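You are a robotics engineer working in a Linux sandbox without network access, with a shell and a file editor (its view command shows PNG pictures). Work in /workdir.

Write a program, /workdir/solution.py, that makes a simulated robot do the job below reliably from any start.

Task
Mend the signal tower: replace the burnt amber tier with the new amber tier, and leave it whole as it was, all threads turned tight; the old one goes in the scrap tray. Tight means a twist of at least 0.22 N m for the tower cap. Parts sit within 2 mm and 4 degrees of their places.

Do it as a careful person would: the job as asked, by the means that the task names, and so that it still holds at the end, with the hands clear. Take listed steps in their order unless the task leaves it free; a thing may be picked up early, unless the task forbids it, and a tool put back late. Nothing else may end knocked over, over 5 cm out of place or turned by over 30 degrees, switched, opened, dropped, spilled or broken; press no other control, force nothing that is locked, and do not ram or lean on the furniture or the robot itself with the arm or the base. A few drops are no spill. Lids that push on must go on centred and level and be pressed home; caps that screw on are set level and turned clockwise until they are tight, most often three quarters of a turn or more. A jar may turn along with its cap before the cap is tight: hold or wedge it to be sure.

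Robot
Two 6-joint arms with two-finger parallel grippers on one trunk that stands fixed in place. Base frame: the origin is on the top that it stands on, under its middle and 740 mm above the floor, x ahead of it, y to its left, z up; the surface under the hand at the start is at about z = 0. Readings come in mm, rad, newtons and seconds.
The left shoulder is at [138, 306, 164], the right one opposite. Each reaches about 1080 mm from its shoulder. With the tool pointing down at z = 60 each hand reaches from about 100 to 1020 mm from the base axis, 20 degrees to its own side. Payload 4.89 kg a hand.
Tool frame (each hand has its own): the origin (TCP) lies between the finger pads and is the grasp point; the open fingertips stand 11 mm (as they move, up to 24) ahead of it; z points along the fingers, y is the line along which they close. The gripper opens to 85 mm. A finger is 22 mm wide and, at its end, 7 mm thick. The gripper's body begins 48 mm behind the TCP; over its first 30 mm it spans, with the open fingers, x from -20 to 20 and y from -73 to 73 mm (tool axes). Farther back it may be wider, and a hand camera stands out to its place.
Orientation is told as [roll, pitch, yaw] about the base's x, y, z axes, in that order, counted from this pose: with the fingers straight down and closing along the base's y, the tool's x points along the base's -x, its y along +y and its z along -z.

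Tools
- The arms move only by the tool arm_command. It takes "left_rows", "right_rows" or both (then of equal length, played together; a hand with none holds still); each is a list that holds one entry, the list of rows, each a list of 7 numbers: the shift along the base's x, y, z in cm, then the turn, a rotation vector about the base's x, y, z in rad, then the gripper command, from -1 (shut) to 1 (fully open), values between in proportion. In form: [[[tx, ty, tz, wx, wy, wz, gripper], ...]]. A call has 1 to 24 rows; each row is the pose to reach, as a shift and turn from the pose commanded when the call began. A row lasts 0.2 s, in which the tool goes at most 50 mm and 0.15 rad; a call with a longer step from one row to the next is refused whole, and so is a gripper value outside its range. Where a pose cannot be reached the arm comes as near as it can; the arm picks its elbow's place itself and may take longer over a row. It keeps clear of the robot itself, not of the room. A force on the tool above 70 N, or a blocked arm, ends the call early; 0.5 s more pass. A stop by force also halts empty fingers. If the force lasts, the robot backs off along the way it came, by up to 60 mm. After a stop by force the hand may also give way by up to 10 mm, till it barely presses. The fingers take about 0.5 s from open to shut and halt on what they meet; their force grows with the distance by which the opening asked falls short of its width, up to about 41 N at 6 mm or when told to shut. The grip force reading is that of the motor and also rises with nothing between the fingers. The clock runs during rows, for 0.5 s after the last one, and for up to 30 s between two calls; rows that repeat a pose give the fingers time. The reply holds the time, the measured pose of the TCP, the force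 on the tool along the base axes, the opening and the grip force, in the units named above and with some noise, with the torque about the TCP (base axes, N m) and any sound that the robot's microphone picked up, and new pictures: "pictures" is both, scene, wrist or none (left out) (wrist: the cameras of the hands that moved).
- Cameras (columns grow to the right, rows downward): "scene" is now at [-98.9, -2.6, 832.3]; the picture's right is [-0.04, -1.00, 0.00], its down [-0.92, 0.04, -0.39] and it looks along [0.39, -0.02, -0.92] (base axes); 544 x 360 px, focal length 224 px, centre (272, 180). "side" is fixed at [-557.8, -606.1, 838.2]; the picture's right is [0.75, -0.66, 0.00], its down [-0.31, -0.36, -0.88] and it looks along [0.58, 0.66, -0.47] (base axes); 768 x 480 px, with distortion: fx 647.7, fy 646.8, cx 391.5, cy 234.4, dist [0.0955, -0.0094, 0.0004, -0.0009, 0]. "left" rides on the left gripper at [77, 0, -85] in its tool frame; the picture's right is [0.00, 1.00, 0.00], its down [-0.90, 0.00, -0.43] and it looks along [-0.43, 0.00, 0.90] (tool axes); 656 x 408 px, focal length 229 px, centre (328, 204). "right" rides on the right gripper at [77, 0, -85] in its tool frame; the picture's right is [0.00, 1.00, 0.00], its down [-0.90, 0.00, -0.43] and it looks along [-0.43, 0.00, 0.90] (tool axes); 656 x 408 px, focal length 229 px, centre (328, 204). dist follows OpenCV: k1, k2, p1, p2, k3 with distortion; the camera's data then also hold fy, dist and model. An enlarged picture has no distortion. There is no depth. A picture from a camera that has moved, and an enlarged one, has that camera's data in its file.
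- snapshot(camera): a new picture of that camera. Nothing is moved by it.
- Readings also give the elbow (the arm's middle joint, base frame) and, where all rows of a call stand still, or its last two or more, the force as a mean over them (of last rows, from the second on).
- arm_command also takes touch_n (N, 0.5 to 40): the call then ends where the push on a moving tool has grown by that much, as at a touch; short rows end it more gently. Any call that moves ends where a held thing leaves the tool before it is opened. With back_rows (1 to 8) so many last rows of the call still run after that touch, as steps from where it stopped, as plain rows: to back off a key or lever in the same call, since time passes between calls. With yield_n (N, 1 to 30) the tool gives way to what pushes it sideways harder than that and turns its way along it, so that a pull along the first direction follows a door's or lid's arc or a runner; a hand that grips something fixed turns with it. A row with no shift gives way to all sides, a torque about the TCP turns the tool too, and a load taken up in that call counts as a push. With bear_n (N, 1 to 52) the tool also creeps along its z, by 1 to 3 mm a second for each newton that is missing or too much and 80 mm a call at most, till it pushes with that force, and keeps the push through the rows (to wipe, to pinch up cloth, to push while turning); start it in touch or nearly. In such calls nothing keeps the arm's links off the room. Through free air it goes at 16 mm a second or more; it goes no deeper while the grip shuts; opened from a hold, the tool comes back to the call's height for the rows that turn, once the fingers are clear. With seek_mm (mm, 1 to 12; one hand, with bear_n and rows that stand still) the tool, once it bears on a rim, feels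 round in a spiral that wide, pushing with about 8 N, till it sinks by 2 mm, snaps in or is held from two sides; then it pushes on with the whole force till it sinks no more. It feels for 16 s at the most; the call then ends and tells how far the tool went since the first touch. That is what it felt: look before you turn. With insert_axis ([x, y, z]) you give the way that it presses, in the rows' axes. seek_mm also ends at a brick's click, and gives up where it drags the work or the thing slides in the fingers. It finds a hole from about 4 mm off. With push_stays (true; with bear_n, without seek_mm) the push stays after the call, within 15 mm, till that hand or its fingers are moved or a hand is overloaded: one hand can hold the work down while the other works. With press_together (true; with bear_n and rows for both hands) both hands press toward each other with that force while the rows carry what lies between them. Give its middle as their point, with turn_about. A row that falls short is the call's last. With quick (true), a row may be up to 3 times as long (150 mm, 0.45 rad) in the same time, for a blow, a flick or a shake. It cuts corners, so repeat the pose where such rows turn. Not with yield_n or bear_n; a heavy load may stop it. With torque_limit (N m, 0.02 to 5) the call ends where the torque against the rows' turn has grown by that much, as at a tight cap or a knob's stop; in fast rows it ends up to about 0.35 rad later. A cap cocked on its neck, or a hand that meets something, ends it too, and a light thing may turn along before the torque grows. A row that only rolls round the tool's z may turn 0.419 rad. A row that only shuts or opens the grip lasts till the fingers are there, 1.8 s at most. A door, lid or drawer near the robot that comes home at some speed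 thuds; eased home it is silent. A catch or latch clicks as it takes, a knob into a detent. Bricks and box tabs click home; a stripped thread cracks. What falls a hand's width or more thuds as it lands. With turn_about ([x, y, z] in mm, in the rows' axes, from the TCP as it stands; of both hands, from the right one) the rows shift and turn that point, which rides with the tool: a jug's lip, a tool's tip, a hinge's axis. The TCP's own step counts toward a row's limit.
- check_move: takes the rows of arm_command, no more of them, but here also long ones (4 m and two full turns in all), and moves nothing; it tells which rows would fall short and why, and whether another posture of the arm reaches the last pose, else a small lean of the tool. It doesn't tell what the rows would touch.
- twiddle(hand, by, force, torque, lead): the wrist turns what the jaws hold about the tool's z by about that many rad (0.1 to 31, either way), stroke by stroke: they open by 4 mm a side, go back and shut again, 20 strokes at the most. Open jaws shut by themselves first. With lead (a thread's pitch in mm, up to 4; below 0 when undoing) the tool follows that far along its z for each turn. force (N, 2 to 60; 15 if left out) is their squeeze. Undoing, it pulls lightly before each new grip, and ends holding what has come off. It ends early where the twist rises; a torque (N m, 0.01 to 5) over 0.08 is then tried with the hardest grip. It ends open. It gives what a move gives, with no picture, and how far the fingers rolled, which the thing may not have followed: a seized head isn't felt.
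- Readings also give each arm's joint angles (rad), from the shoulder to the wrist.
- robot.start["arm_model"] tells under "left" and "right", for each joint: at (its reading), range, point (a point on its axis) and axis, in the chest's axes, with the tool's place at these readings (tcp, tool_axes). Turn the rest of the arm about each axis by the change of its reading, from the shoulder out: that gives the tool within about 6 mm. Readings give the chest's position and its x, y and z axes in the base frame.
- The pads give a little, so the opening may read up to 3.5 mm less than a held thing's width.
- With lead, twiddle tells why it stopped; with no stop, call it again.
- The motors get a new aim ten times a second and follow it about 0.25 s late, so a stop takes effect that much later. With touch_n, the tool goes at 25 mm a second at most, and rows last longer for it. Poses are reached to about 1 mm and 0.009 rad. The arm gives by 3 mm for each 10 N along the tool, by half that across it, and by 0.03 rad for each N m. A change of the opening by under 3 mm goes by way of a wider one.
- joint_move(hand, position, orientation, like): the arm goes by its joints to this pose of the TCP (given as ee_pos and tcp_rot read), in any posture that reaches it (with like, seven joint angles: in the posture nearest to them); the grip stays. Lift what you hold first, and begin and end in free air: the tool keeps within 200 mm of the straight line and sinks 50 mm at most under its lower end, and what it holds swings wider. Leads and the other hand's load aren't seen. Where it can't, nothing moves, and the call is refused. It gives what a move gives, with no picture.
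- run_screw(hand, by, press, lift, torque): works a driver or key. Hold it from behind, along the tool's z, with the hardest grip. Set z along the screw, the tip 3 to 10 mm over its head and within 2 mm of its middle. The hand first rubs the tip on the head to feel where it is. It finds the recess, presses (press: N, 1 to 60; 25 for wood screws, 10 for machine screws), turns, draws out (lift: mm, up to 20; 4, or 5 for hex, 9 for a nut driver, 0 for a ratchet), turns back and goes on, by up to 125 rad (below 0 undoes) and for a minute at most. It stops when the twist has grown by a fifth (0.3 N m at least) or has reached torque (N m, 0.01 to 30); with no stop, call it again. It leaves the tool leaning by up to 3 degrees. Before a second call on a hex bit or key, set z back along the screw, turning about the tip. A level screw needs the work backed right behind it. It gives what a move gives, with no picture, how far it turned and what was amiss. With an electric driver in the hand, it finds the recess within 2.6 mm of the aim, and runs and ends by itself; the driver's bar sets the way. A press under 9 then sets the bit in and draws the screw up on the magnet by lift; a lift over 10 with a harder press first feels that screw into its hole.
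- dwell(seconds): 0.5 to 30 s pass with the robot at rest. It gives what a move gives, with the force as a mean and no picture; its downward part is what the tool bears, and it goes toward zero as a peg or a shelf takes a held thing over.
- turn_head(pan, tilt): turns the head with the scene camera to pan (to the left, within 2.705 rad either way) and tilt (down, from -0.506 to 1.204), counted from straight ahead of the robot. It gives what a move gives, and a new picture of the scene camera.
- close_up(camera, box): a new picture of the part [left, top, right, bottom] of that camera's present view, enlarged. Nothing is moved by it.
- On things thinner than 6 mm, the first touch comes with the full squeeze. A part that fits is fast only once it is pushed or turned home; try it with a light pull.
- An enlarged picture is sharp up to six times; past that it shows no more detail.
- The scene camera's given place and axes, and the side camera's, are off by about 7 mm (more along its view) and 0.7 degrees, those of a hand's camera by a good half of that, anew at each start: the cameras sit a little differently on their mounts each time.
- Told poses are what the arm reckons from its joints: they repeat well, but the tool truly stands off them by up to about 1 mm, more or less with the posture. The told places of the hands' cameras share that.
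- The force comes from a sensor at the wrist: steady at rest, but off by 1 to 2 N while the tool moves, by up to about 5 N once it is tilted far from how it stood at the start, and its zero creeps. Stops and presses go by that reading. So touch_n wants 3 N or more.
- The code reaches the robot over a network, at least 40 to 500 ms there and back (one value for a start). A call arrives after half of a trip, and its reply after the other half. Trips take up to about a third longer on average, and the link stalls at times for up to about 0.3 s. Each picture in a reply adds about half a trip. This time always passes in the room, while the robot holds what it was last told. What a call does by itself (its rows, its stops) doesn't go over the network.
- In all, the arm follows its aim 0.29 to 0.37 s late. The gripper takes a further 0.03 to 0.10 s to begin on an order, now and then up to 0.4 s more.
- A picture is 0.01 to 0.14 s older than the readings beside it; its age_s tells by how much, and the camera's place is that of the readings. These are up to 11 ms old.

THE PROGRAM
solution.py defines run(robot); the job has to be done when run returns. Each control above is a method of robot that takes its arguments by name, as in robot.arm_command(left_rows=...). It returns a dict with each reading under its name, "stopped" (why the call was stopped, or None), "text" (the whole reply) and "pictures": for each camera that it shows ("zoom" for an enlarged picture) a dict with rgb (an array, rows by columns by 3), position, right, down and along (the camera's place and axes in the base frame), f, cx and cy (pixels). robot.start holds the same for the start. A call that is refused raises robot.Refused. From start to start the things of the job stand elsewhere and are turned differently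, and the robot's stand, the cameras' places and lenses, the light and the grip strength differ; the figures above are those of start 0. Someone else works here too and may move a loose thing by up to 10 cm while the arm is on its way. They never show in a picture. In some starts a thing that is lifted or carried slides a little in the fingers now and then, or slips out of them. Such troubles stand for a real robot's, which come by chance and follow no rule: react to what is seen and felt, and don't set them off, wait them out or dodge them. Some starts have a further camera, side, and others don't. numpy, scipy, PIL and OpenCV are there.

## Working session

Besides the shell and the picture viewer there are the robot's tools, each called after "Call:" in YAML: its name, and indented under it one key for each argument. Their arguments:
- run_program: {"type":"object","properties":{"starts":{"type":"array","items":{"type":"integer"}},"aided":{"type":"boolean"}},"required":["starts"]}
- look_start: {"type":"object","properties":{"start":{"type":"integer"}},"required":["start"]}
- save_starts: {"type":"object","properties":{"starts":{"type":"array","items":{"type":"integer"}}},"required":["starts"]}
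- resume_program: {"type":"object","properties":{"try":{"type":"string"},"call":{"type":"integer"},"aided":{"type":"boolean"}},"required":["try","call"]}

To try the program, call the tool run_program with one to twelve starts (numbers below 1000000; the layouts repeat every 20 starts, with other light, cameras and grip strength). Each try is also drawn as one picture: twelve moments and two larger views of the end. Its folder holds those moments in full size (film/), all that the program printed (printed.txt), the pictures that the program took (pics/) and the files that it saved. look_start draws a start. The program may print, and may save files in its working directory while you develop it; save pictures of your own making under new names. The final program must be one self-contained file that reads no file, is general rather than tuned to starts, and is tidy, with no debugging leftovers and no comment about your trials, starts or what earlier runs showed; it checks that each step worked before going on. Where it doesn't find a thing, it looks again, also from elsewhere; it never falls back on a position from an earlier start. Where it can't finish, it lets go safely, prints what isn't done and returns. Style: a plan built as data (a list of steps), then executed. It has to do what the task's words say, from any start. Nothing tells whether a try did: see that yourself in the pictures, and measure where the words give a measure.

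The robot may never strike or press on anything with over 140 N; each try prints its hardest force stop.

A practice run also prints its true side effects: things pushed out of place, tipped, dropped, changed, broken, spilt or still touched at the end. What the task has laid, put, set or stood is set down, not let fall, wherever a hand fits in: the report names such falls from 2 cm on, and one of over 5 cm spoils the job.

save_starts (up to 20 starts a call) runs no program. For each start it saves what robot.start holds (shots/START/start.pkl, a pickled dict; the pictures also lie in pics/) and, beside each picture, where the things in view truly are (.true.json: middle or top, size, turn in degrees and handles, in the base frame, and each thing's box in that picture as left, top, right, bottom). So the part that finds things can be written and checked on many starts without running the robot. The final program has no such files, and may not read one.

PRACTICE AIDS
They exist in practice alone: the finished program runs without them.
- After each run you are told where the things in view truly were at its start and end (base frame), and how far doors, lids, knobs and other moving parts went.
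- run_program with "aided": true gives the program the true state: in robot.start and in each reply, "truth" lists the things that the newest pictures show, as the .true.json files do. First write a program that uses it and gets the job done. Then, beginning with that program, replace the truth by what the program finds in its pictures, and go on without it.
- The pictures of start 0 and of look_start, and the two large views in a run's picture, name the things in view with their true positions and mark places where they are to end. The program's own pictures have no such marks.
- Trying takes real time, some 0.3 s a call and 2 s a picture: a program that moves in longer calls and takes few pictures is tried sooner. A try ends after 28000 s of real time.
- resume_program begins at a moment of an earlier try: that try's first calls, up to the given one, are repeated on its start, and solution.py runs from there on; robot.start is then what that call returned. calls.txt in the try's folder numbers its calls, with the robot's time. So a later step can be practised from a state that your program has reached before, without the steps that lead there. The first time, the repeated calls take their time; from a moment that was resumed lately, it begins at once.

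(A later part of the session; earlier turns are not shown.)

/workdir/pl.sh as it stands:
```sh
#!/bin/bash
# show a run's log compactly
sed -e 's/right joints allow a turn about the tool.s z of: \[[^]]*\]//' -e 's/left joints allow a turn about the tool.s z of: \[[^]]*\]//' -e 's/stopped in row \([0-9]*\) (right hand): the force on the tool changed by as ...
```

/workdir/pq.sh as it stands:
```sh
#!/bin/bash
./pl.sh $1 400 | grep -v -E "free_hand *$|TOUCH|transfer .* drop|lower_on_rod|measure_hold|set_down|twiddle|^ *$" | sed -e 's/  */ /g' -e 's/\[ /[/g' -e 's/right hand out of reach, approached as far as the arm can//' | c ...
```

```bash
cd /workdir && sed -n 960,1340p core.py
```

```text
    def levelling_lean(self):
        """The lean at which the held part stands or lies squarely."""
        if abs(self.held_axis[1]) > 0.7:
            return 0.0
        tilt = nearest_angle(4 * np.arctan2(self.held_axis[0], self.held_axis[2]), 0.0) / 4
        return float(np.clip(-tilt, -0.5, 0.5)) if abs(tilt) > 0.02 else 0.0

    # ---- moving

    def travel(self, place, yaw, lean=0.0):
        """Goes up, across and down to a pose, keeping over or clear of what stands on the table."""
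        hand, bench = self.hand, self.bench
        if apart(place, hand.position) > 30 or abs(yaw - hand.yaw) > 0.3 or abs(lean - hand.lean) > 0.1:
            stops = [hand.aim[:2], place[:2]]
            height = max(CRUISE, place[2], hand.aim[2] if place[2] >= CRUISE else 0)
            if bench.tower is not None:
                if bench.tightest(stops) < min(70, bench.map.room(np.array(stops)).min() - 15):
                    stops.insert(1, bench.tower)
                if bench.tightest(stops) < 0:
                    height = HIGH
            if hand.aim[2] < height - 5:
                hand.move(at(hand.aim, height), step=30)
            if abs(hand.lean) > 0.3:
                hand.move(hand.aim, lean=0.0)
            for stop in stops[1:]:
                hand.move(at(stop, height), yaw, 0.0, step=30 if hand.holding else 45)
            if lean:
                hand.move(hand.aim, yaw, lean)
        if np.linalg.norm(place - hand.aim) > 0.8 or abs(yaw - hand.yaw) + abs(lean - hand.lean) > 0.02:
            tight = place[2] < CRUISE and bench.clearance(place, yaw, lean) < 20
            if hand.move(place, yaw, lean, step=5 if tight else 35, touch=5 if tight else None):
                raise Trouble("the hand met something on its way down")

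    def reach_for(self, part, place, yaw, lean=0.0):
        """Lowers the open hand round a part."""
        hand = self.hand
        self.travel(at(place, max(place[2] + 30, min(hand.aim[2], place[2] + 70))), yaw, lean)
        if hand.move(place, yaw, lean, step=5, touch=5) and hand.position[2] > place[2] + 4:
            raise Trouble(f"the fingers met something over the {part.name}")

    def grasp(self, part, pose, width=None):
        self.reach_for(part, *pose)
        self.hand.close_on(width)
        self.take_hold(part)

    def take_hold(self, part):
        hand = self.hand
        self.held, part.place, self.tried = part, "hand", []
        self.offset, self.held_axis = hand.rotation.inv().apply([part.centre - hand.position, part.axis])
        self.offset[1] = 0.0

    def lift(self, z, step=5.0):
        """Draws the held part straight up. If it resists, it is left where it was. Tells whether it came."""
        hand = self.hand
        start = hand.aim
        if not hand.move(at(start, z), step=step, touch=12):
            return True
        hand.move(start, step=5, touch=20)
        self.let_go("lost")
        return False

    def let_go(self, place):
        hand = self.hand
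        part, self.held = self.held, None
        part.place, part.axis = place, hand.rotation.apply(self.held_axis)
        part.centre = hand.position + hand.rotation.apply(self.offset)
        hand.open()

    def resting_place(self, xy, yaw, lean):
        """Where the TCP is when the held part rests with its middle over a place."""
        height = self.bench.floor(xy) + resting_height(self.held.shape, turn(yaw, lean) @ self.held_axis)
        return at(xy, height) - turn(yaw, lean) @ self.offset

    def set_down(self, xy, yaw, lean):
        """Lowers the held part at a place until it rests, and lets go."""
        hand = self.hand
        rest = self.resting_place(xy, yaw, lean)
        self.travel(at(rest, min(rest[2] + 65, max(hand.aim[2], rest[2] + 20))), yaw, lean)
        touched = (hand.move(rest + 12 * UP, yaw, lean, step=5, touch=5)
                   or hand.move(rest - 14 * UP, yaw, lean, step=1.2, touch=4))
        if not touched or hand.position[2] > rest[2] + 14:
            raise Trouble(f"the {self.held.name} did not come to rest where it should")
        self.let_go("table")
        self.tried = []
        hand.move(hand.aim + 55 * UP, yaw, lean, step=20)

    # ---- taking parts

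    def take(self, part):
        """Gets a part into the hand, upright, from wherever it is."""
        for _ in range(8):
            if part.place != "tower":
                self.locate(part)
            if part.place == "tower":
                return self.unscrew(part) if part.shape is CAP else self.pull_off(part)
            upright = part.place == "table" and part.axis[2] > 0.99
            if not upright and self.turn_over(part):
                continue
            pose = self.grip_pose(part)
            if upright and not pose[2]:
                return self.grasp(part, pose, 2 * part.shape.radius)
            self.fetch(part, pose)
        raise Trouble(f"the {part.name} could not be stood upright")

    def unscrew(self, cap):
        """Takes the cap off the rod. If it only rests on the start of its thread, it is simply lifted."""
        hand, tower = self.hand, self.bench.tower
        hand.open()
        pose = (at(tower, cap.centre[2] + CAP.grip_height), 0.0, 0.0)
        cap.place = "lost"
        if cap.centre[2] > cap.seat + THREAD_LENGTH / 2:
            self.grasp(cap, pose, 2 * CAP.radius)
            if self.lift(hand.aim[2] + 8, step=1.0):
                return
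        self.reach_for(cap, *pose)
        if "come off" not in hand.twiddle(-31.0) or abs(hand.read("finger_gap") - 2 * CAP.radius) > 5:
            raise Trouble("the cap did not come off its thread")
        hand.holding = 2 * CAP.radius
        cap.centre, cap.axis = at(tower, hand.position[2] - CAP.grip_height), UP
        self.take_hold(cap)
        hand.move(hand.aim + 25 * UP, lean=0.0, step=8)

    def pull_off(self, tier):
        self.hand.open()
        tier.centre, tier.axis = at(self.bench.tower, tier.seat), UP
        self.travel(at(tier.centre, 185), 0.0)
        self.grasp(tier, (tier.centre + TIER.grip_height * UP, 0.0, 0.0), 2 * TIER.radius)
        if not self.lift(CRUISE):
            raise Trouble(f"the {tier.name} sticks on the rod")

    def fetch(self, part, pose):
        """Brings an awkwardly placed part into the open, lying so that it can be turned over there if need be."""
        hand = self.hand
        hand.open(80.0)
        self.grasp(part, pose)
        if not self.lift(hand.aim[2] + 35):
            raise Trouble(f"the {part.name} is caught")
        lean = self.levelling_lean()
        axis = turn(hand.yaw, lean) @ self.held_axis
        if axis[2] > 0.7:
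            return self.lay_aside(part)
        spot, heading, _ = self.leaning_spot()
        self.set_down(spot, hand.reachable_yaw(spot, heading + (hand.yaw - heading_of(axis) if axis[2] > -0.7 else 0)), lean)

    def turn_over(self, part):
        """Turns a fallen part a quarter turn toward upright, if it lies squarely and the hand has room. Tells whether it did."""
        hand, xy, shape = self.hand, part.centre[:2], part.shape
        if part.place != "table" or 0.15 < abs(part.axis[2]) < 0.99:
            return False
        _, heading, least_cost = self.leaning_spot()
        yaw = hand.reachable_yaw(xy, heading_of(part.axis) if abs(part.axis[2]) < 0.7 else heading)
        if self.bench.leaning_cost(xy, yaw) > least_cost + 150 or not self.can_lean(xy, yaw):
            return False
        before = resting_height(shape, part.axis)
        after = shape.height / 2 + shape.radius - before
        rise = max(2.0, 24.5 - before)
        ahead = max(25.5 - after, 0.6 * rise)
        hand.open(80.0)
        self.grasp(part, (at(xy, before + rise) + ahead * turn(yaw)[:, 0], yaw, LEANS[0]), 2 * shape.radius)
        hand.move(hand.aim + 30 * UP, yaw, LEANS[0], step=15)
        hand.move(self.resting_place(xy, yaw, LEANS[1]) + 30 * UP, yaw, LEANS[1])
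        self.set_down(xy, yaw, LEANS[1])
        hand.move(at(xy, 100), yaw, 0.0)
        return True

    # ---- delivering parts

    def put(self, xy, yaws):
        """Sets the held part down squarely, with the hand at the roomiest of these yaws."""
        lean = self.levelling_lean()
        _, yaw, _ = self.choose([(self.resting_place(xy, yaw, lean), yaw, lean, 0.0) for yaw in yaws])
        self.set_down(xy, yaw, lean)

    def lay_aside(self, part):
        self.put(self.bench.free_spot([place for place, _, _ in self.tried]), ALL_YAWS)

    def scrap(self, part):
        bench = self.bench
        for _ in range(3):
            last = bench.tray.centre
            yaw = self.hand.reachable_yaw(last, nearest_angle(2 * bench.tray.heading + np.pi, 0.0) / 2)
            self.travel(at(last, CRUISE) + 35 * turn(yaw)[:, 0], yaw)
            bench.tray = spot_tray(self.look()) or bench.tray
            if apart(bench.tray.centre, last) < 15:
                break
        self.put(bench.tray.centre, [yaw, yaw + np.pi])
        if not self.lies_in_tray(part):
            raise Trouble(f"the {part.name} is not in the tray")

    def lies_in_tray(self, part):
        bench = self.bench
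        for shift, z in ((0, 250), (40, HIGH)):
            self.travel(at(bench.tray.centre + shift, z), self.hand.reachable_yaw(bench.tray.centre, 0.0))
            picture = self.look()
            tray = spot_tray(picture)
            if tray is not None:
                bench.tray = tray
                seen = picture.ground(np.argwhere(picture.masks[part.colour])[:, ::-1], TRAY_RIM)
                return (tray.distance(seen[:, :2]) < 0).sum() > 600 * picture.scale(at(tray.centre, TRAY_RIM)) ** 2
        return False

    def align_over_rod(self, part):
        """Brings the held part upright just over the rod's tip. Returns the hand's lean."""
        above = at(self.bench.tower, ROD_TOP + 12 + part.shape.height / 2)
        yaw = self.clear_view()
        self.travel(above + turn(yaw) @ ([45, 0, 0] - self.offset), yaw)
        self.measure_hold(part)
        lean = self.levelling_lean()
        if abs(lean) > 0.2 or abs(self.offset[0]) > 9 or abs(self.offset[2] + part.shape.grip_height) > 12:
            raise Trouble(f"the {part.name} has shifted too far in the fingers")
        self.hand.move(above - turn(0.0, lean) @ self.offset, 0.0, lean, step=15)
        return lean

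    def lower_on_rod(self, part, depth, lean):
        """Feeds the held part onto the rod until its middle is at a height, or it is as low as the hand may go."""
        hand = self.hand
        shift = -turn(0.0, lean) @ self.offset
        line = self.bench.tower + shift[:2]
        entered = ROD_TOP + part.shape.height / 2 + shift[2] - 8
        home = max(depth + shift[2], ROD_TOP - PALM + 3)
        for _ in range(3):
            for z, step in ((entered, 1.0), (home + 10, 5.0), (max(home - 9, ROD_TOP - PALM + 1), 1.0)):
                due = z < hand.position[2] - 1 and (step == 1.0 or z < entered)
                if due and hand.move(at(line, z), 0.0, lean, step=step, touch=4 if step == 1.0 else 6):
                    break
            if hand.position[2] < home + 2.5:
                return
            before = hand.position
            hand.seek()
            if hand.position[2] > before[2] - 2:
                break
            line = hand.position[:2]
        if hand.position[2] > (entered - 5 if part.shape is TIER else home + 2.5):
            raise Trouble(f"the {part.name} does not go onto the rod")

    def stack(self, tier):
        self.lower_on_rod(tier, tier.seat, self.align_over_rod(tier))
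        self.let_go("lost")
        self.hand.move(at(self.hand.aim, 190), step=25)
        if not self.is_seated(tier):
            raise Trouble(f"the {tier.name} is not seated")
        tier.place = "tower"

    def screw_on(self, cap):
        hand = self.hand
        lean = self.align_over_rod(cap)
        self.lower_on_rod(cap, cap.seat + THREAD_LENGTH, lean)
        # The thread is started about the cap's own axis, before the grip is changed.
        centre = hand.aim + turn(0.0, lean) @ self.offset
        yaws = np.linspace(0, -1.6, 17)[1:]
        hand.play([(centre + 0.5 * yaw * UP - turn(yaw, lean) @ self.offset, yaw, lean) for yaw in yaws], torque_limit=0.3)
        self.let_go("lost")
        hand.move(at(self.bench.tower, cap.seat + THREAD_LENGTH + CAP.grip_height), lean=0.0, step=5)
        if "torque asked" not in hand.twiddle(31.0, torque=TWIST):
            raise Trouble("the cap does not tighten")
        twist = self.prove_twist(cap)
        hand.move(at(hand.aim, 200), step=15)
        if twist < TWIST - 0.05 or not self.is_seated(cap):
            raise Trouble("the cap is not tight and level")
        cap.place = "tower"
        print(f"The cap bears a twist of {twist:.2f} N m.")

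    def prove_twist(self, cap):
        """Turns the cap on in small steps until the wrist, at rest, feels the twist asked for. Returns the last twist."""
        hand = self.hand
        place = at(self.bench.tower, cap.seat + CAP.grip_height)
        hand.move(place, 1.0, 0.0)
        hand.close_on(2 * CAP.radius)
        twist = 0.0
        for yaw in np.arange(0.992, 0.6, -0.008):
            hand.play([(place, yaw, 0.0)])
            twist = hand.read("torque")[2]
            if twist >= TWIST:
                break
        hand.open()
        return twist

    def free_hand(self):
        """Leaves the hand empty, open and raised. What it still holds is set down on the table."""
        hand, tower = self.hand, self.bench.tower
        for _ in range(4):
            try:
                if self.held is not None and not hand.holding:
                    self.let_go("lost")
                if tower is not None and hand.aim[2] > 150 and apart(hand.aim, self.left.base) < 200:
                    hand.move(at(0.7 * hand.aim[:2] + 0.3 * tower, hand.aim[2]), step=5, touch=8)
                height = max(hand.aim[2], CRUISE)
                if self.held is None:
                    hand.open(max(hand.gap, OPEN_GAP))
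                    hand.move(at(hand.aim, height), step=15)
                    return
                if self.lift(height):
                    self.lay_aside(self.held)
            except Trouble as trouble:
                print(f"Trouble while freeing the hand: {trouble}.")

    # ---- steps of the plan

    def make_room(self):
        """Swings the left arm up and away, so that its shoulder neither hides nor blocks anything."""
        left = self.left
        bearing, reach, yaw = heading_of(left.aim[:2] - left.base), apart(left.aim, left.base), left.yaw
        left.move(at(left.aim, 450))
        poses = []
        for share in np.linspace(0, 1, 47)[1:]:
            swing = share * (1.9 - bearing)
            xy = left.base + (reach + share * (480 - reach)) * turn(bearing + swing)[:2, 0]
            poses.append((at(xy, 450), yaw + swing, 0.0))
        left.play(poses)

    def survey(self):
        """Finds the tower and the tray, and maps the bare table."""
        bench = self.bench
        bench.map.add(self.first)
        pictures = [self.look_from_head(), self.first]
        bench.tower = spot_tower(pictures[0])
        for picture in self.look_around():
            if self.wood is None:
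                self.wood = picture.wood
            if bench.tower is None:
                bench.tower = spot_tower(picture)
            pictures.insert(0, picture)
            bench.tray = next(filter(None, map(spot_tray, pictures)), None)
            if bench.tower is not None and bench.tray is not None:
                bench.map.mark((bench.tray.distance(bench.map.cells) < 25) | (apart(bench.map.cells, bench.tower) < 70))
                return
        raise Unfinished(f"the {'tower' if bench.tower is None else 'scrap tray'} was not found")

    def measure_tower(self):
        """Fixes the rod's place; if the cap is not where it seemed to be, looks for the tower from elsewhere."""
        if self.calibrate():
            return
        for picture in self.look_around():
            place = spot_tower(picture)
            if place is not None:
                self.bench.tower = place
                if self.calibrate():
                    return
        raise Unfinished("the tower could not be measured")

    def find(self, name):
        """Makes sure that a loose part is there before the tower is opened."""
        part = self.bench.parts[name]
        for picture in self.look_around():
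            for xy in self.bench.candidates(picture, part):
                return self.bench.note(part, at(xy, part.shape.height / 2))
        raise Unfinished(f"the {name} was not found")

    def transfer(self, name, delivery):
        """Takes a part and delivers it; after trouble, finds it anew and tries again."""
        part = self.bench.subject = self.bench.parts[name]
        for _ in range(ATTEMPTS):
            try:
                self.take(part)
                return getattr(self, delivery)(part)
            except Trouble as trouble:
                print(f"Trouble with the {name}: {trouble}.")
                self.free_hand()
        if delivery != "scrap" or not self.lies_in_tray(part):
            raise Unfinished(f"the {name} could not be dealt with")

    def inspect(self):
        """Checks that the old tier is still in the tray, and takes the hand away."""
        if not self.lies_in_tray(self.bench.parts["burnt tier"]):
            self.transfer("burnt tier", "scrap")
        self.hand.move(at(self.hand.aim, HIGH))


def run(robot):
    job = Job(robot)
    for index, (step, *arguments) in enumerate(PLAN):
        try:
            getattr(job, step)(*arguments)
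        except (Trouble, Unfinished, robot.Refused) as reason:
            print(f"Stopped: {reason}.")
            print("Not done: " + "; ".join(" ".join(entry) for entry in PLAN[index:]) + ".")
            job.free_hand()
            return
    print("The tower is mended and the burnt tier is in the scrap tray.")
```

```bash
cd /workdir && cat tail.py scen.py d1.py d2.py inject.py dbg.py ed.py mont.py
```

```text
# ======================= practice-only logging =======================
import functools, time as _time
_run = run
_NAMES = {"cap": "tower cap", "red tier": "red tier", "burnt tier": "burnt amber tier", "new tier": "new amber tier"}
_STATE = {"truth": [], "clock": 0, "n": 0, "depth": 0}
np.set_printoptions(precision=1, suppress=True)


class _Proxy:
    def __init__(self, robot):
        self._r = robot
        self.start = robot.start
        self.Refused = robot.Refused

    def __getattr__(self, name):
        f = getattr(self._r, name)

        def call(**kw):
            r = f(**kw)
            _STATE["n"] += 1
            if name == "check_move" and "fall short" in r["text"]:
                _STATE["short"] = _STATE.get("short", 0) + 1
            if r.get("truth") and r.get("pictures"):
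                _STATE["truth"] = r["truth"]
            _STATE["clock"] = r.get("clock", _STATE["clock"])
            if name in ("arm_command", "twiddle"):
                extra = [l for l in r["text"].split("\n") if not l.startswith(("left_", "right_", "chest", "head", "clock", "right joints", "left joints"))]
                if r["stopped"] or extra:
                    print("      #%d %s" % (_STATE["n"], name), np.array(r["right_ee_pos"]), "F", r["right_force"], "gap", r["right_finger_gap"], " | ".join(extra)[:260])
            return r
        return call


def _true(name):
    for t in _STATE["truth"]:
        if t["name"] == _NAMES.get(name, name):
            return t.get("centre", t.get("top")), t.get("tilt")


def _fmt(v):
    if isinstance(v, Part):
        return v.name
    if isinstance(v, Match):
        return "Match(%s ax %s ov %.2f sup %.2f)" % (v.centre, np.round(v.axis * 100), v.overlap, v.support)
    if isinstance(v, (float, np.floating)):
        return "%.3f" % v
    if isinstance(v, tuple):
        return "(" + ", ".join(map(_fmt, v)) + ")"
    return str(v)


def _log(name, after=None):
    f = getattr(Job, name)

    @functools.wraps(f)
    def g(self, *a, **k):
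        if after is None:
            print("  " * _STATE["depth"] + "[%d t%.0f] %s %s" % (_STATE["n"], _STATE["clock"], name, " ".join(map(_fmt, a))))
        _STATE["depth"] += 1
        try:
            r = f(self, *a, **k)
        finally:
            _STATE["depth"] -= 1
        if after is not None:
            print("  " * _STATE["depth"] + "[%d t%.0f] %s %s -> %s" % (_STATE["n"], _STATE["clock"], name, " ".join(map(_fmt, a)), _fmt(r)), after(self, *a))
        return r
    setattr(Job, name, g)


for _n in ("transfer", "grasp", "set_down", "fetch", "free_hand", "inspect", "lower_on_rod"):
    _log(_n)
_log("survey", lambda j: (j.bench.tower, j.bench.tray, _true("cap"), j.wood))
_log("find", lambda j, n: (j.bench.parts[n].centre, _true(n)))
_log("calibrate", lambda j: (j.bench.tower, j.mount_error * [1, 1, 1, 1000, 1000, 1000], _true("cap")))
_log("sight", lambda j, p, xy: (p.centre, np.round(p.axis * 100), "z %.0f yaw %.2f" % (j.hand.aim[2], j.hand.yaw), _true(p.name)))
_log("on_tower", lambda j, p: _true(p.name))
_log("measure_hold", lambda j, p: ("off", j.offset, "lean %.2f" % j.levelling_lean(), "at", j.hand.position + j.hand.rotation.apply(j.offset), _true(p.name)))
_log("turn_over", lambda j, p: "")
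_log("prove_twist", lambda j, p: "")
_log("lies_in_tray", lambda j, p: (j.bench.tray, _true(p.name)))


def run(robot):
    _run(_Proxy(robot))
    print("end", _STATE["n"], _STATE["clock"], "short", _STATE.get("short", 0))
    print(" " * 2500 + ".")


# ======================= practice-only drop drills =======================
def _drop(self, part):
    rng = _D["rng"]
    r = rng.uniform(*_D["radius"][part.name])
    a = rng.uniform(0, 2 * np.pi)
    xy = self.bench.tower + r * np.array([np.cos(a), np.sin(a)])
    lean = rng.uniform(*_D["lean"][part.name]) * rng.choice([-1, 1])
    z = rng.uniform(*_D["z"][part.name])
    yaw = rng.uniform(-1.5, 1.5)
    self.travel(at(xy, max(z, 205)), yaw, float(np.clip(lean, -0.6, 0.9)))
    self.hand.move(at(xy, z))
    self.hand.gap, self.hand.holding = 70.0, 0.0
    self.hand.stand(4)
    self.let_go("lost")
    self.free_hand()
    self.robot.dwell(seconds=1)
    self.look()
    t = _true(part.name)
    print("=== DROPPED", part.name, "r %.0f z %.0f lean %.2f ->" % (r, z, lean), t, "radial", t and round(float(apart(t[0], self.bench.tower))))


Job.drop = _drop
_D = {"radius": {"cap": (0, 45), "red tier": (10, 80), "burnt tier": (10, 80), "new tier": (10, 80)},
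      "lean": {"cap": (0, 0.1), "red tier": (0.2, 0.8), "burnt tier": (0.2, 0.8), "new tier": (0.2, 0.8)},
      "z": {"cap": (185, 215), "red tier": (205, 220), "burnt tier": (205, 220), "new tier": (205, 220)}}
_run3 = run


def run(robot):
    _D["rng"] = np.random.default_rng(int(abs(robot.start["pictures"]["scene"]["position"][0]) * 10) + SEED)
    _run3(robot)
SEED = 1
PLAN[4:] = [("transfer", "cap", "drop")] * 7 + [("transfer", "cap", "screw_on")]
SEED = 2
PLAN[4:] = ([("transfer", "cap", "lay_aside")] + [("transfer", "red tier", "drop")] * 4 + [("transfer", "red tier", "lay_aside")]
            + [("transfer", "burnt tier", "drop")] * 2 + [("transfer", "burnt tier", "scrap")] + [("transfer", "new tier", "drop")] * 2 + PLAN[7:])


# ======================= practice-only fault injection =======================
_INJ = {"count": None, "rng": None, "done": 0, "job": None}
_P, _MAX = 0.5, 3
_take_hold = Job.take_hold


def _armed(self, part):
    _take_hold(self, part)
    rng = _INJ["rng"]
    _INJ["job"] = self
    _INJ["count"] = None
    if part.axis[2] > 0.7 and not _INJ.get("last") == part.name and _INJ["done"] < _MAX and rng.random() < _P:
        on_rod = apart(part.centre, self.tower) < 10 and part.shape is TIER
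        _INJ["count"] = int(rng.integers(12, 36) if on_rod else rng.integers(1, 20))
        _INJ["last"] = part.name


Job.take_hold = _armed


class _Dropper:
    def __init__(self, robot):
        self._r = robot
        self.start = robot.start
        self.Refused = robot.Refused
        _INJ["rng"] = np.random.default_rng(int(abs(robot.start["pictures"]["scene"]["position"][0]) * 10) + SEED)

    def __getattr__(self, name):
        return getattr(self._r, name)

    def arm_command(self, **kw):
        rows = kw.get("right_rows", [None])[0]
        if rows and _INJ["count"] is not None:
            if rows[0][6] > -0.99:
                _INJ["count"] = None
            elif _INJ["count"] >= len(rows):
                _INJ["count"] -= len(rows)
            else:
                k = _INJ["count"]
                _INJ["count"] = None
                _INJ["done"] += 1
                rows = [list(r) for r in (rows + [rows[-1]] * 2)[:min(k + 3, 24)]]
                for r in rows[k:]:
                    r[6] = 0.6
                r = self._r.arm_command(right_rows=[rows])
                r = self._r.arm_command(right_rows=[[[0, 0, 0, 0, 0, 0, -1]] * 3])
                print("   INJECTED DROP", _INJ["job"].held.name, "near", r["right_ee_pos"])
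                r = dict(r)
                r["stopped"] = "the held thing left the tool"
                return r
        return self._r.arm_command(**kw)


_run2 = run
SEED = 0


def run(robot):
    _run2(_Dropper(robot))
import json,glob,numpy as np,cv2
from core import *
def load(f,**kw):
    d=json.load(open(f[:-4]+'.json'));d['rgb']=cv2.imread(f)[...,::-1].copy()
    return Picture(d,**kw)
def bench(run,upto,tower,tray,new=None):
    b=Bench(np.array([60,-420.]))
    for f in sorted(glob.glob(f'runs/{run}/pics/*.png')):
        n=f.split('/')[-1]
        if int(n[:3])<=upto and (n.endswith('right.png') or (n.endswith('scene.png') and int(n[:3])>0)): b.map.add(load(f))
    b.tower=np.array(tower,float);b.tray=Tray(np.array(tray,float),np.pi/2)
    b.map.mark((b.tray.distance(b.map.cells) < 25) | (apart(b.map.cells, b.tower) < 70))
    if new is not None: b.note(b.parts['new tier'],at(new,21))
    return b
class Ed:
    def __init__(s,f): s.f=f; s.s=open(f).read()
    def rep(s,a,b,n=1):
        assert s.s.count(a)==n,(a,s.s.count(a))
        s.s=s.s.replace(a,b)
    def cut(s,a,b,new):
        i=s.s.index(a);j=s.s.index(b,i)
        s.s=s.s[:i]+new+s.s[j:]
    def save(s): open(s.f,'w').write(s.s)
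import sys,cv2,numpy as np
def mont(files,out,cols=3,w=None):
    ims=[cv2.imread(f) if isinstance(f,str) else f for f in files]
    if w: ims=[cv2.resize(i,(w,int(i.shape[0]*w/i.shape[1])),interpolation=cv2.INTER_AREA if w<i.shape[1] else cv2.INTER_CUBIC) for i in ims]
    H=max(i.shape[0] for i in ims);W=max(i.shape[1] for i in ims)
    rows=(len(ims)+cols-1)//cols
    M=np.zeros((H*rows,W*cols,3),np.uint8)
    for k,i in enumerate(ims):
        M[k//cols*H:k//cols*H+i.shape[0],k%cols*W:k%cols*W+i.shape[1]]=i
    cv2.imwrite(out,M)
if __name__=='__main__':
    mont(sys.argv[4:],sys.argv[1],int(sys.argv[2]),int(sys.argv[3]) or None)
```

```bash
cd /workdir && ./pq.sh 017_start2 220
```

```text
[7 t19] survey -> None ([248., 8.]), Tray(centre=[229.2, -244.6]), heading=(1.5711084772651531)), ([225.0, 0.0, 156.0], 0), [0.1, 0.3, 138.4], dtype=float32))
[15 t37] calibrate -> True ([226. , 0.8]), [0.4, 2.6, 1.1, 2.4, -2.3, -1.7]), ([225.0, 0.0, 156.0], 0))
[20 t49] find new tier -> None ([238.9, 91.9, 21. ]), ([236.0, 89.0, 21.0], 0))
[20 t49] transfer cap lay_aside
 [41 t183] grasp red tier ([226. 0.8 151. ], 0.000, 0.000) 49.600
 #44 arm_command [226. 0.1 168.6] F [0.0, 0.2, 0.4] gap 49.1 | stopped in row 6 (right hand): the force on the tool passed its limit at 70 N (the readings are from after the stop); the commanded pose is now the measured 
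Trouble with the red tier: the part slipped out of the fingers.
 [50 t202] on_tower red tier -> Match([226.3 0. 127.2] ax [1. -0. 100.] ov 0.88 sup 1.72) ([225.0, -1.0, 127.0], 0)
 [53 t213] grasp red tier ([226. 0.8 151. ], 0.000, 0.000) 49.600
 #60 arm_command [234.6 11.2 218.3] F [-0.2, 1.1, -0.3] gap 70.7 heard: thud | 
=== DROPPED red tier r 14 z 218 lean -0.47 -> ([393.0, -20.0, 21.0], 0) radial 168
 [68 t244] on_tower red tier -> None ([393.0, -20.0, 21.0], 0)
 [77 t265] sight red tier [396.1 -19.7] -> True ([393.6, -20.2, 20.9]), [0., 0., 100.]), 'z 100 yaw 0.27', ([393.0, -20.0, 21.0], 0))
 [78 t265] grasp red tier [[393.6, -20.2, 44.9]), (0.2617993877991496), 0.0] 49.600
 #86 arm_command [263.6 17.8 219.1] F [0.0, 1.1, 0.2] gap 70.7 heard: thud | 
=== DROPPED red tier r 41 z 220 lean -0.54 -> ([356.0, 112.0, 21.0], 180) radial 171
 [94 t299] on_tower red tier -> None ([356.0, 112.0, 21.0], 180)
 [102 t315] sight red tier [356.4 113. ] -> True ([356.6, 112.1, 20.5]), [0., 0., -100.]), 'z 100 yaw 0.00', ([356.0, 112.0, 21.0], 180))
 [103 t315] turn_over red tier -> False 
 [104 t315] fetch red tier [[356.6, 112.1, 44.5]), (0.0), 0.0]
 [105 t319] grasp red tier [[356.6, 112.1, 44.5]), (0.0), 0.0]
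 [123 t362] sight red tier [520.2 -329.5] -> True ([520.7, -328.5, 20.6]), [0., 0., -100.]), 'z 100 yaw -0.00', ([520.0, -329.0, 21.0], 180))
 [126 t366] grasp red tier ([520.7 -330.6 24.5], -1.571, 0.960) 49.600
 [140 t404] turn_over red tier -> True 
 [147 t416] sight red tier [521. -328.6] -> True ([513.6, -328.2, 24.3]), [2., -100., 0.]), 'z 100 yaw 0.00', ([513.0, -328.0, 25.0], 90))
 [150 t420] grasp red tier ([513.7 -332.7 26.8], -1.550, 0.960) 49.600
 [164 t457] turn_over red tier -> True 
 [169 t466] sight red tier [513.5 -328.1] -> True ([514.2, -327.2, 20.9]), [0., 0., 100.]), 'z 100 yaw 0.00', ([513.0, -327.0, 21.0], 0))
 [170 t466] grasp red tier [[514.2, -327.2, 44.9]), (0.0), 0.0] 49.600
 #179 arm_command [209.8 -63.6 210.8] F [0.2, -0.1, 2.0] gap 69.9 heard: thud | 
=== DROPPED red tier r 66 z 210 lean -0.31 -> ([450.0, -117.0, 21.0], 0) radial 253
 [187 t504] on_tower red tier -> None ([450.0, -117.0, 21.0], 0)
 [196 t526] sight red tier [453.9 -116.2] -> True ([450.6, -117.4, 21. ]), [0., 0., 100.]), 'z 100 yaw 1.31', ([450.0, -117.0, 21.0], 0))
 [197 t526] grasp red tier [[450.6, -117.4, 45. ]), (1.3089969389957474), 0.0] 49.600
 #206 arm_command [172.6 -1.7 210.2] F [1.0, -1.0, 0.5] gap 69.9 heard: thud | 
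=== DROPPED red tier r 54 z 210 lean 0.70 -> ([113.0, -53.0, 25.0], 90) radial 125
[210 t555] transfer red tier lay_aside
 [214 t564] on_tower red tier -> None ([113.0, -53.0, 25.0], 90)
 [224 t585] sight red tier [109.5 -56.4] -> True ([113.8, -52. , 24.4]), [-76., -65., 0.]), 'z 100 yaw 2.36', ([113.0, -53.0, 25.0], 90))
 [226 t585] turn_over red tier -> False 
 [227 t585] fetch red tier [[113.8, -52. , 32.4]), (2.273452563079333), 0.0]
 [228 t589] grasp red tier [[113.8, -52. , 32.4]), (2.273452563079333), 0.0]
 [247 t628] sight red tier [550.4 -389.9] -> True ([556. , -388.6, 24.6]), [-1., 100., 0.]), 'z 100 yaw -0.00', ([555.0, -389.0, 25.0], 90))
 [250 t632] grasp red tier ([555.9 -384.1 26.8], 1.577, 0.960) 49.600
 [264 t669] turn_over red tier -> True 
 [269 t678] sight red tier [555.6 -388.8] -> True ([556.1, -388.9, 20.6]), [0., 0., 100.]), 'z 100 yaw -0.00', ([555.0, -389.0, 21.0], 0))
 [270 t678] grasp red tier [[556.1, -388.9, 44.6]), (0.0), 0.0] 49.600
 [285 t714] grasp burnt tier ([226. 0.8 115. ], 0.000, 0.000) 49.600
=== DROPPED burnt tier r 12 z 205 lean -0.41 -> ([372.0, 15.0, 24.0], 90) radial 147
 [302 t756] on_tower burnt tier -> None ([372.0, 15.0, 24.0], 90)
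 [313 t781] sight burnt tier [379.8 22.4] -> True ([373. , 15.4, 24.1]), [81., 59., 0.]), 'z 100 yaw -0.26', ([372.0, 15.0, 24.0], 90))
 [314 t781] turn_over burnt tier -> False 
 [315 t781] fetch burnt tier [[373. , 15.4, 32.1]), (-0.9369968727760387), 0.0]
 [316 t786] grasp burnt tier [[373. , 15.4, 32.1]), (-0.9369968727760387), 0.0]
 #326 arm_command [277.8 4.9 218. ] F [0.3, 0.9, 0.2] gap 41.6 : row 12 (row 12: joint 6 at its end (1 is at the shoulder); short by 8.0 mm and 0.105 rad) | 
Trouble with the burnt tier: the arm could not reach its aim.
 [339 t841] sight burnt tier [314.9 175.3] -> True ([315.3, 176.2, 24.3]), [26., 97., 0.]), 'z 100 yaw -0.26', ([314.0, 176.0, 24.0], 90))
 [340 t841] turn_over burnt tier -> False 
 [341 t841] fetch burnt tier [[315.3, 176.2, 32.3]), (-0.26071410196664146), 0.0]
 [342 t846] grasp burnt tier [[315.3, 176.2, 32.3]), (-0.26071410196664146), 0.0]
 #349 arm_command [253.2 52.2 217.6] F [0.1, 0.5, 0.3] gap 35.9 : row 17 (row 17: joint 6 at its end (1 is at the shoulder); short by 7.0 mm and 0.105 rad) | 
Trouble with the burnt tier: the arm could not reach its aim.
 #352 arm_command [294. 131.5 218.5] F [0.0, 0.8, 0.6] gap 0.0 heard: thud | | stopped in row 13 (right hand): the held thing left the tool; the commanded pose is now the measured one
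Trouble while freeing the hand: the part slipped out of the fingers.
 [368 t904] sight burnt tier [248.6 120.3] -> False ([293.7, 131.8, 210.5]), [80., 60., -1.]), 'z 185 yaw -0.79', ([245.0, 104.0, 25.0], 90))
 [373 t912] sight burnt tier [206.6 69.6] -> False ([293.7, 131.8, 210.5]), [80., 60., -1.]), 'z 185 yaw 0.28', ([245.0, 104.0, 25.0], 90))
 [382 t933] sight burnt tier [257.4 116.7] -> False ([293.7, 131.8, 210.5]), [80., 60., -1.]), 'z 185 yaw -0.00', ([245.0, 104.0, 25.0], 90))
 [387 t942] sight burnt tier [223.2 55.6] -> False ([293.7, 131.8, 210.5]), [80., 60., -1.]), 'z 185 yaw 0.05', ([245.0, 104.0, 25.0], 90))
 [392 t950] sight burnt tier [192.4 89.1] -> False ([293.7, 131.8, 210.5]), [80., 60., -1.]), 'z 100 yaw -0.26', ([245.0, 104.0, 25.0], 90))
 [409 t980] sight burnt tier [248.1 117.1] -> False ([293.7, 131.8, 210.5]), [80., 60., -1.]), 'z 185 yaw 0.18', ([245.0, 104.0, 25.0], 90))
 [420 t999] sight burnt tier [258. 117.6] -> True ([246.5, 104.9, 24.7]), [-79., -61., 0.]), 'z 185 yaw 0.79', ([245.0, 104.0, 25.0], 90))
 [421 t999] turn_over burnt tier -> False 
 [422 t999] fetch burnt tier [[246.5, 104.9, 32.7]), (0.953050404933772), 0.0]
 [423 t1004] grasp burnt tier [[246.5, 104.9, 32.7]), (0.953050404933772), 0.0]
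 #430 arm_command [520.4 -330.3 217.6] F [-0.3, 0.8, 0.7] gap 0.0 heard: thud | | stopped in row 19 (right hand): the held thing left the tool; the commanded pose is now the measured one
Trouble with the burnt tier: the part slipped out of the fingers.
 [442 t1047] sight burnt tier [486. -341.8] -> True ([492.3, -352.9, 20.7]), [0., 0., -100.]), 'z 100 yaw 0.00', ([491.0, -353.0, 21.0], 180))
 [445 t1052] grasp burnt tier ([492.3 -355. 24.5], -1.571, 0.960) 49.600
Trouble with the burnt tier: the part slipped out of the fingers.
 [463 t1096] sight burnt tier [487.6 -361.5] -> True ([493.9, -371.3, 20.6]), [0., 0., -100.]), 'z 100 yaw 0.00', ([493.0, -371.0, 21.0], 180))
 [466 t1100] grasp burnt tier ([493.9 -373.4 24.5], -1.571, 0.960) 49.600
 [480 t1138] turn_over burnt tier -> True 
 [487 t1150] sight burnt tier [494.2 -371.2] -> True ([511.4, -370.4, 24.7]), [0., -100., 0.]), 'z 100 yaw -0.00', ([510.0, -370.0, 25.0], 90))
 [490 t1155] grasp burnt tier ([511.4 -374.9 26.8], -1.568, 0.960) 49.600
Trouble with the burnt tier: the burnt tier did not come to rest where it should.
Trouble while freeing the hand: the burnt tier did not come to rest where it should.
Trouble while freeing the hand: the burnt tier did not come to rest where it should.
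Trouble while freeing the hand: the burnt tier did not come to rest where it should.
Trouble while freeing the hand: the burnt tier did not come to rest where it should.
 [545 t1302] sight burnt tier [449.9 -153.5] -> True ([454.2, -169.3, 20.8]), [0., 0., 100.]), 'z 100 yaw 0.26', ([453.0, -170.0, 21.0], 0))
 [546 t1302] grasp burnt tier [[454.2, -169.3, 44.8]), (0.0), 0.0] 49.600
=== DROPPED burnt tier r 27 z 212 lean -0.74 -> ([393.0, 36.0, 25.0], 90) radial 171
[559 t1330] transfer burnt tier scrap
 [564 t1343] on_tower burnt tier -> None ([393.0, 36.0, 25.0], 90)
 [572 t1358] sight burnt tier [203.6 60.3] -> False ([258.6, 2. , 191.8]), [-34., 45., 83.]), 'z 185 yaw 0.36', ([393.0, 36.0, 25.0], 90))
 [578 t1372] sight burnt tier [402.7 42. ] -> False ([258.6, 2. , 191.8]), [-34., 45., 83.]), 'z 100 yaw -0.00', ([393.0, 36.0, 25.0], 90))
 [590 t1396] sight burnt tier [189.9 73.8] -> True ([206.8, 62.8, 20.8]), [0., 0., 100.]), 'z 100 yaw 2.88', ([393.0, 36.0, 25.0], 90))
 [591 t1396] grasp burnt tier [[206.8, 62.8, 44.8]), (1.0471975511965974), 0.0] 49.600
 [610 t1443] lies_in_tray burnt tier -> True (Tray(centre=[230. , -249.4]), heading=(1.5740203732773101)), ([393.0, 36.0, 25.0], 90))
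 [614 t1450] sight new tier [238.9 91.9] -> False ([238.9, 91.9, 21. ]), [0., 0., 100.]), 'z 100 yaw -1.31', ([230.0, -250.0, 25.0], 0))
 [623 t1471] sight new tier [402.9 41.5] -> False ([238.9, 91.9, 21. ]), [0., 0., 100.]), 'z 100 yaw -0.00', ([230.0, -250.0, 25.0], 0))
 [634 t1501] sight new tier [400.3 40.7] -> False ([238.9, 91.9, 21. ]), [0., 0., 100.]), 'z 100 yaw -0.00', ([230.0, -250.0, 25.0], 0))
 [643 t1523] sight new tier [402.5 40.3] -> False ([238.9, 91.9, 21. ]), [0., 0., 100.]), 'z 100 yaw 0.79', ([230.0, -250.0, 25.0], 0))
 [648 t1534] sight new tier [438. 41.3] -> False ([238.9, 91.9, 21. ]), [0., 0., 100.]), 'z 380 yaw 0.00', ([230.0, -250.0, 25.0], 0))
 [655 t1546] sight new tier [399.7 41.3] -> False ([238.9, 91.9, 21. ]), [0., 0., 100.]), 'z 185 yaw 0.00', ([230.0, -250.0, 25.0], 0))
Trouble with the new tier: the new tier is nowhere to be seen.
 [667 t1571] on_tower new tier -> None ([230.0, -250.0, 25.0], 0)
 [682 t1602] sight new tier [438.1 39.9] -> False ([238.9, 91.9, 21. ]), [0., 0., 100.]), 'z 380 yaw -0.79', ([230.0, -250.0, 25.0], 0))
Trouble with the new tier: the new tier is nowhere to be seen.
 [696 t1629] on_tower new tier -> None ([230.0, -250.0, 25.0], 0)
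 [711 t1657] sight new tier [438.1 39.9] -> False ([238.9, 91.9, 21. ]), [0., 0., 100.]), 'z 380 yaw 0.78', ([230.0, -250.0, 25.0], 0))
Trouble with the new tier: the new tier is nowhere to be seen.
 [725 t1684] on_tower new tier -> None ([230.0, -250.0, 25.0], 0)
 [741 t1713] sight new tier [438.1 39.9] -> False ([238.9, 91.9, 21. ]), [0., 0., 100.]), 'z 380 yaw 1.57', ([230.0, -250.0, 25.0], 0))
Trouble with the new tier: the new tier is nowhere to be seen.
 [755 t1742] on_tower new tier -> None ([230.0, -250.0, 25.0], 0)
Trouble with the new tier: the new tier is nowhere to be seen.
 [781 t1793] on_tower new tier -> None ([230.0, -250.0, 25.0], 0)
Trouble with the new tier: the new tier is nowhere to be seen.
 [807 t1844] on_tower new tier -> None ([230.0, -250.0, 25.0], 0)
Trouble with the new tier: the new tier is nowhere to be seen.
 [833 t1896] on_tower new tier -> None ([230.0, -250.0, 25.0], 0)
Trouble with the new tier: the new tier is nowhere to be seen.
Stopped: the new tier could not be dealt with.
end 857 1941.9 short 8
```

```bash
cd /workdir && ./pq.sh 017_start0 200; echo ------; ./pq.sh 017_start14 200
```

```text
[7 t16] survey -> None ([260., 168.]), Tray(centre=[278. , -90.8]), heading=(1.5689804504056262)), ([275.0, 150.0, 156.0], 0), [0.1, 0.3, 163.1], dtype=float32))
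[15 t30] calibrate -> True ([275.4, 149.8]), [-5.5, 0.2, 3.1, 0.2, -5.6, -0.4]), ([275.0, 150.0, 156.0], 0))
[20 t40] find new tier -> None ([204.9, 266.7, 21. ]), ([205.0, 266.0, 21.0], 0))
[20 t40] transfer cap lay_aside
 [45 t171] grasp red tier ([275.4 149.8 151. ], 0.000, 0.000) 49.600
Trouble with the red tier: the part slipped out of the fingers.
 [53 t187] on_tower red tier -> Match([275.3 149.2 127. ] ax [0. -1. 100.] ov 0.90 sup 1.71) ([275.0, 149.0, 127.0], 0)
 [56 t194] grasp red tier ([275.4 149.8 151. ], 0.000, 0.000) 49.600
 #63 arm_command [286.1 91.9 218.7] F [0.2, 0.0, 1.6] gap 70.3 heard: thud
=== DROPPED red tier r 59 z 219 lean -0.55 -> ([318.0, 121.0, 27.0], 79) radial 51
 [71 t220] on_tower red tier -> None ([318.0, 121.0, 27.0], 79)
 [82 t242] sight red tier [327.6 114.2] -> True ([317.5, 119.2, 25.1]), [28., 96., 0.]), 'z 185 yaw 0.98', ([318.0, 121.0, 27.0], 79))
 [83 t242] turn_over red tier -> False 
Trouble with the red tier: there is no room for the fingers round the red tier.
 [88 t248] sight red tier [317.5 119.2] -> True ([317.5, 119. , 25.2]), [28., 96., 0.]), 'z 185 yaw 0.94', ([318.0, 121.0, 27.0], 79))
 [89 t248] turn_over red tier -> False 
Trouble with the red tier: there is no room for the fingers round the red tier.
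 [94 t253] sight red tier [317.5 119. ] -> True ([317.5, 119. , 25.2]), [26., 97., 0.]), 'z 185 yaw 0.94', ([318.0, 121.0, 27.0], 79))
 [95 t253] turn_over red tier -> False 
Trouble with the red tier: there is no room for the fingers round the red tier.
 [100 t258] sight red tier [317.5 119. ] -> True ([317.3, 119. , 25.2]), [27., 96., 0.]), 'z 185 yaw 0.94', ([318.0, 121.0, 27.0], 79))
 [101 t258] turn_over red tier -> False 
Trouble with the red tier: there is no room for the fingers round the red tier.
 [106 t264] sight red tier [317.3 119. ] -> True ([317.3, 118.7, 25.2]), [28., 96., 0.]), 'z 185 yaw 0.94', ([318.0, 121.0, 27.0], 79))
 [107 t264] turn_over red tier -> False 
Trouble with the red tier: there is no room for the fingers round the red tier.
 [112 t270] sight red tier [317.3 118.7] -> True ([317.5, 118.9, 25.2]), [26., 96., 0.]), 'z 185 yaw 0.93', ([318.0, 121.0, 27.0], 79))
 [113 t270] turn_over red tier -> False 
Trouble with the red tier: there is no room for the fingers round the red tier.
 [118 t275] sight red tier [317.5 118.9] -> True ([317.5, 119. , 25.1]), [27., 96., 0.]), 'z 185 yaw 0.93', ([318.0, 121.0, 27.0], 79))
 [119 t275] turn_over red tier -> False 
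Trouble with the red tier: there is no room for the fingers round the red tier.
 [124 t281] sight red tier [317.5 119. ] -> True ([317.5, 118.9, 25.1]), [26., 97., 0.]), 'z 185 yaw 0.94', ([318.0, 121.0, 27.0], 79))
 [125 t281] turn_over red tier -> False 
Trouble with the red tier: there is no room for the fingers round the red tier.
Stopped: the red tier could not be dealt with.
end 128 285.2 short 4
------
[8 t19] survey -> None ([308., -52.]), Tray(centre=[334.6, -299.5]), heading=(1.5706527824121412)), ([325.0, -50.0, 156.0], 0), [0.1, 0.3, 143.5], dtype=float32))
[16 t34] calibrate -> True ([324.5, -50. ]), [2.4, -6. , -3.2, -0.3, -0.1, -0.5]), ([325.0, -50.0, 156.0], 0))
[20 t43] find new tier -> None ([207.2, -5.5, 21. ]), ([209.0, -6.0, 21.0], 0))
[20 t43] transfer cap lay_aside
 [41 t166] grasp red tier ([324.5 -50. 151. ], 0.000, 0.000) 49.600
 #49 arm_command [285.1 -74.2 210.6] F [-1.1, 0.2, -0.1] gap 70.8 heard: thud
=== DROPPED red tier r 46 z 211 lean 0.43 -> ([405.0, -196.0, 21.0], 180) radial 167
 [57 t194] on_tower red tier -> None ([405.0, -196.0, 21.0], 180)
 [65 t204] sight red tier [404.3 -196.1] -> True ([404. , -195.7, 20.8]), [0., 0., -100.]), 'z 100 yaw 1.05', ([405.0, -196.0, 21.0], 180))
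 [66 t204] turn_over red tier -> False 
 [67 t204] fetch red tier [[404. , -195.7, 44.8]), (1.0470000000000006), 0.0]
 [68 t208] grasp red tier [[404. , -195.7, 44.8]), (1.0470000000000006), 0.0]
 [85 t243] sight red tier [520.2 -330.1] -> True ([519.9, -330.2, 20.6]), [0., 0., -100.]), 'z 100 yaw -0.00', ([520.0, -330.0, 21.0], 180))
 [88 t246] grasp red tier ([519.9 -332.3 24.5], -1.571, 0.960) 49.600
 [102 t279] turn_over red tier -> True 
 [107 t287] sight red tier [520.1 -330.6] -> True ([520. , -330.4, 24.6]), [-0., -100., 0.]), 'z 100 yaw 0.00', ([521.0, -330.0, 25.0], 90))
 [110 t290] grasp red tier ([520. -334.9 26.8], -1.575, 0.960) 49.600
 [124 t322] turn_over red tier -> True 
 [129 t330] sight red tier [520.5 -330.7] -> True ([519.7, -330.8, 20.8]), [0., 0., 100.]), 'z 100 yaw 0.00', ([520.0, -331.0, 21.0], 0))
 [130 t330] grasp red tier [[519.7, -330.8, 44.8]), (0.0), 0.0] 49.600
 #137 arm_command [284.3 -65.1 218.9] F [0.5, 0.0, 0.1] gap 70.1 heard: thud
=== DROPPED red tier r 43 z 219 lean -0.24 -> ([34.0, -234.0, 25.0], 90) radial 344
 [144 t356] on_tower red tier -> None ([34.0, -234.0, 25.0], 90)
Trouble with the red tier: the red tier is nowhere to be seen.
 [170 t396] on_tower red tier -> None ([34.0, -234.0, 25.0], 90)
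Trouble with the red tier: the red tier is nowhere to be seen.
 [196 t436] on_tower red tier -> None ([34.0, -234.0, 25.0], 90)
Trouble with the red tier: the red tier is nowhere to be seen.
 [222 t476] on_tower red tier -> None ([34.0, -234.0, 25.0], 90)
 [261 t511] sight red tier [482.5 284.2] -> False ([287.4, -60.7, 195. ]), [-14., -19., 97.]), 'z 100 yaw -0.27', ([34.0, -234.0, 25.0], 90))
Trouble with the red tier: the red tier is nowhere to be seen.
 [268 t520] on_tower red tier -> None ([34.0, -234.0, 25.0], 90)
 [307 t555] sight red tier [482.5 284.2] -> False ([287.4, -60.7, 195. ]), [-14., -19., 97.]), 'z 100 yaw -0.26', ([34.0, -234.0, 25.0], 90))
Trouble with the red tier: the red tier is nowhere to be seen.
 [314 t564] on_tower red tier -> None ([34.0, -234.0, 25.0], 90)
Trouble with the red tier: the red tier is nowhere to be seen.
 [340 t604] on_tower red tier -> None ([34.0, -234.0, 25.0], 90)
Trouble with the red tier: the red tier is nowhere to be seen.
 [366 t644] on_tower red tier -> None ([34.0, -234.0, 25.0], 90)
 #394 arm_command [479. 249.3 379.2] F [-0.5, -0.3, 0.2] gap 72.0 : row 8 (row 8: joint 3 at its end (1 is at the shoulder); short by 9.0 mm and 0.0 rad)
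Trouble with the red tier: the arm could not reach its aim.
Stopped: the red tier could not be dealt with.
end 396 659.5 short 74
```

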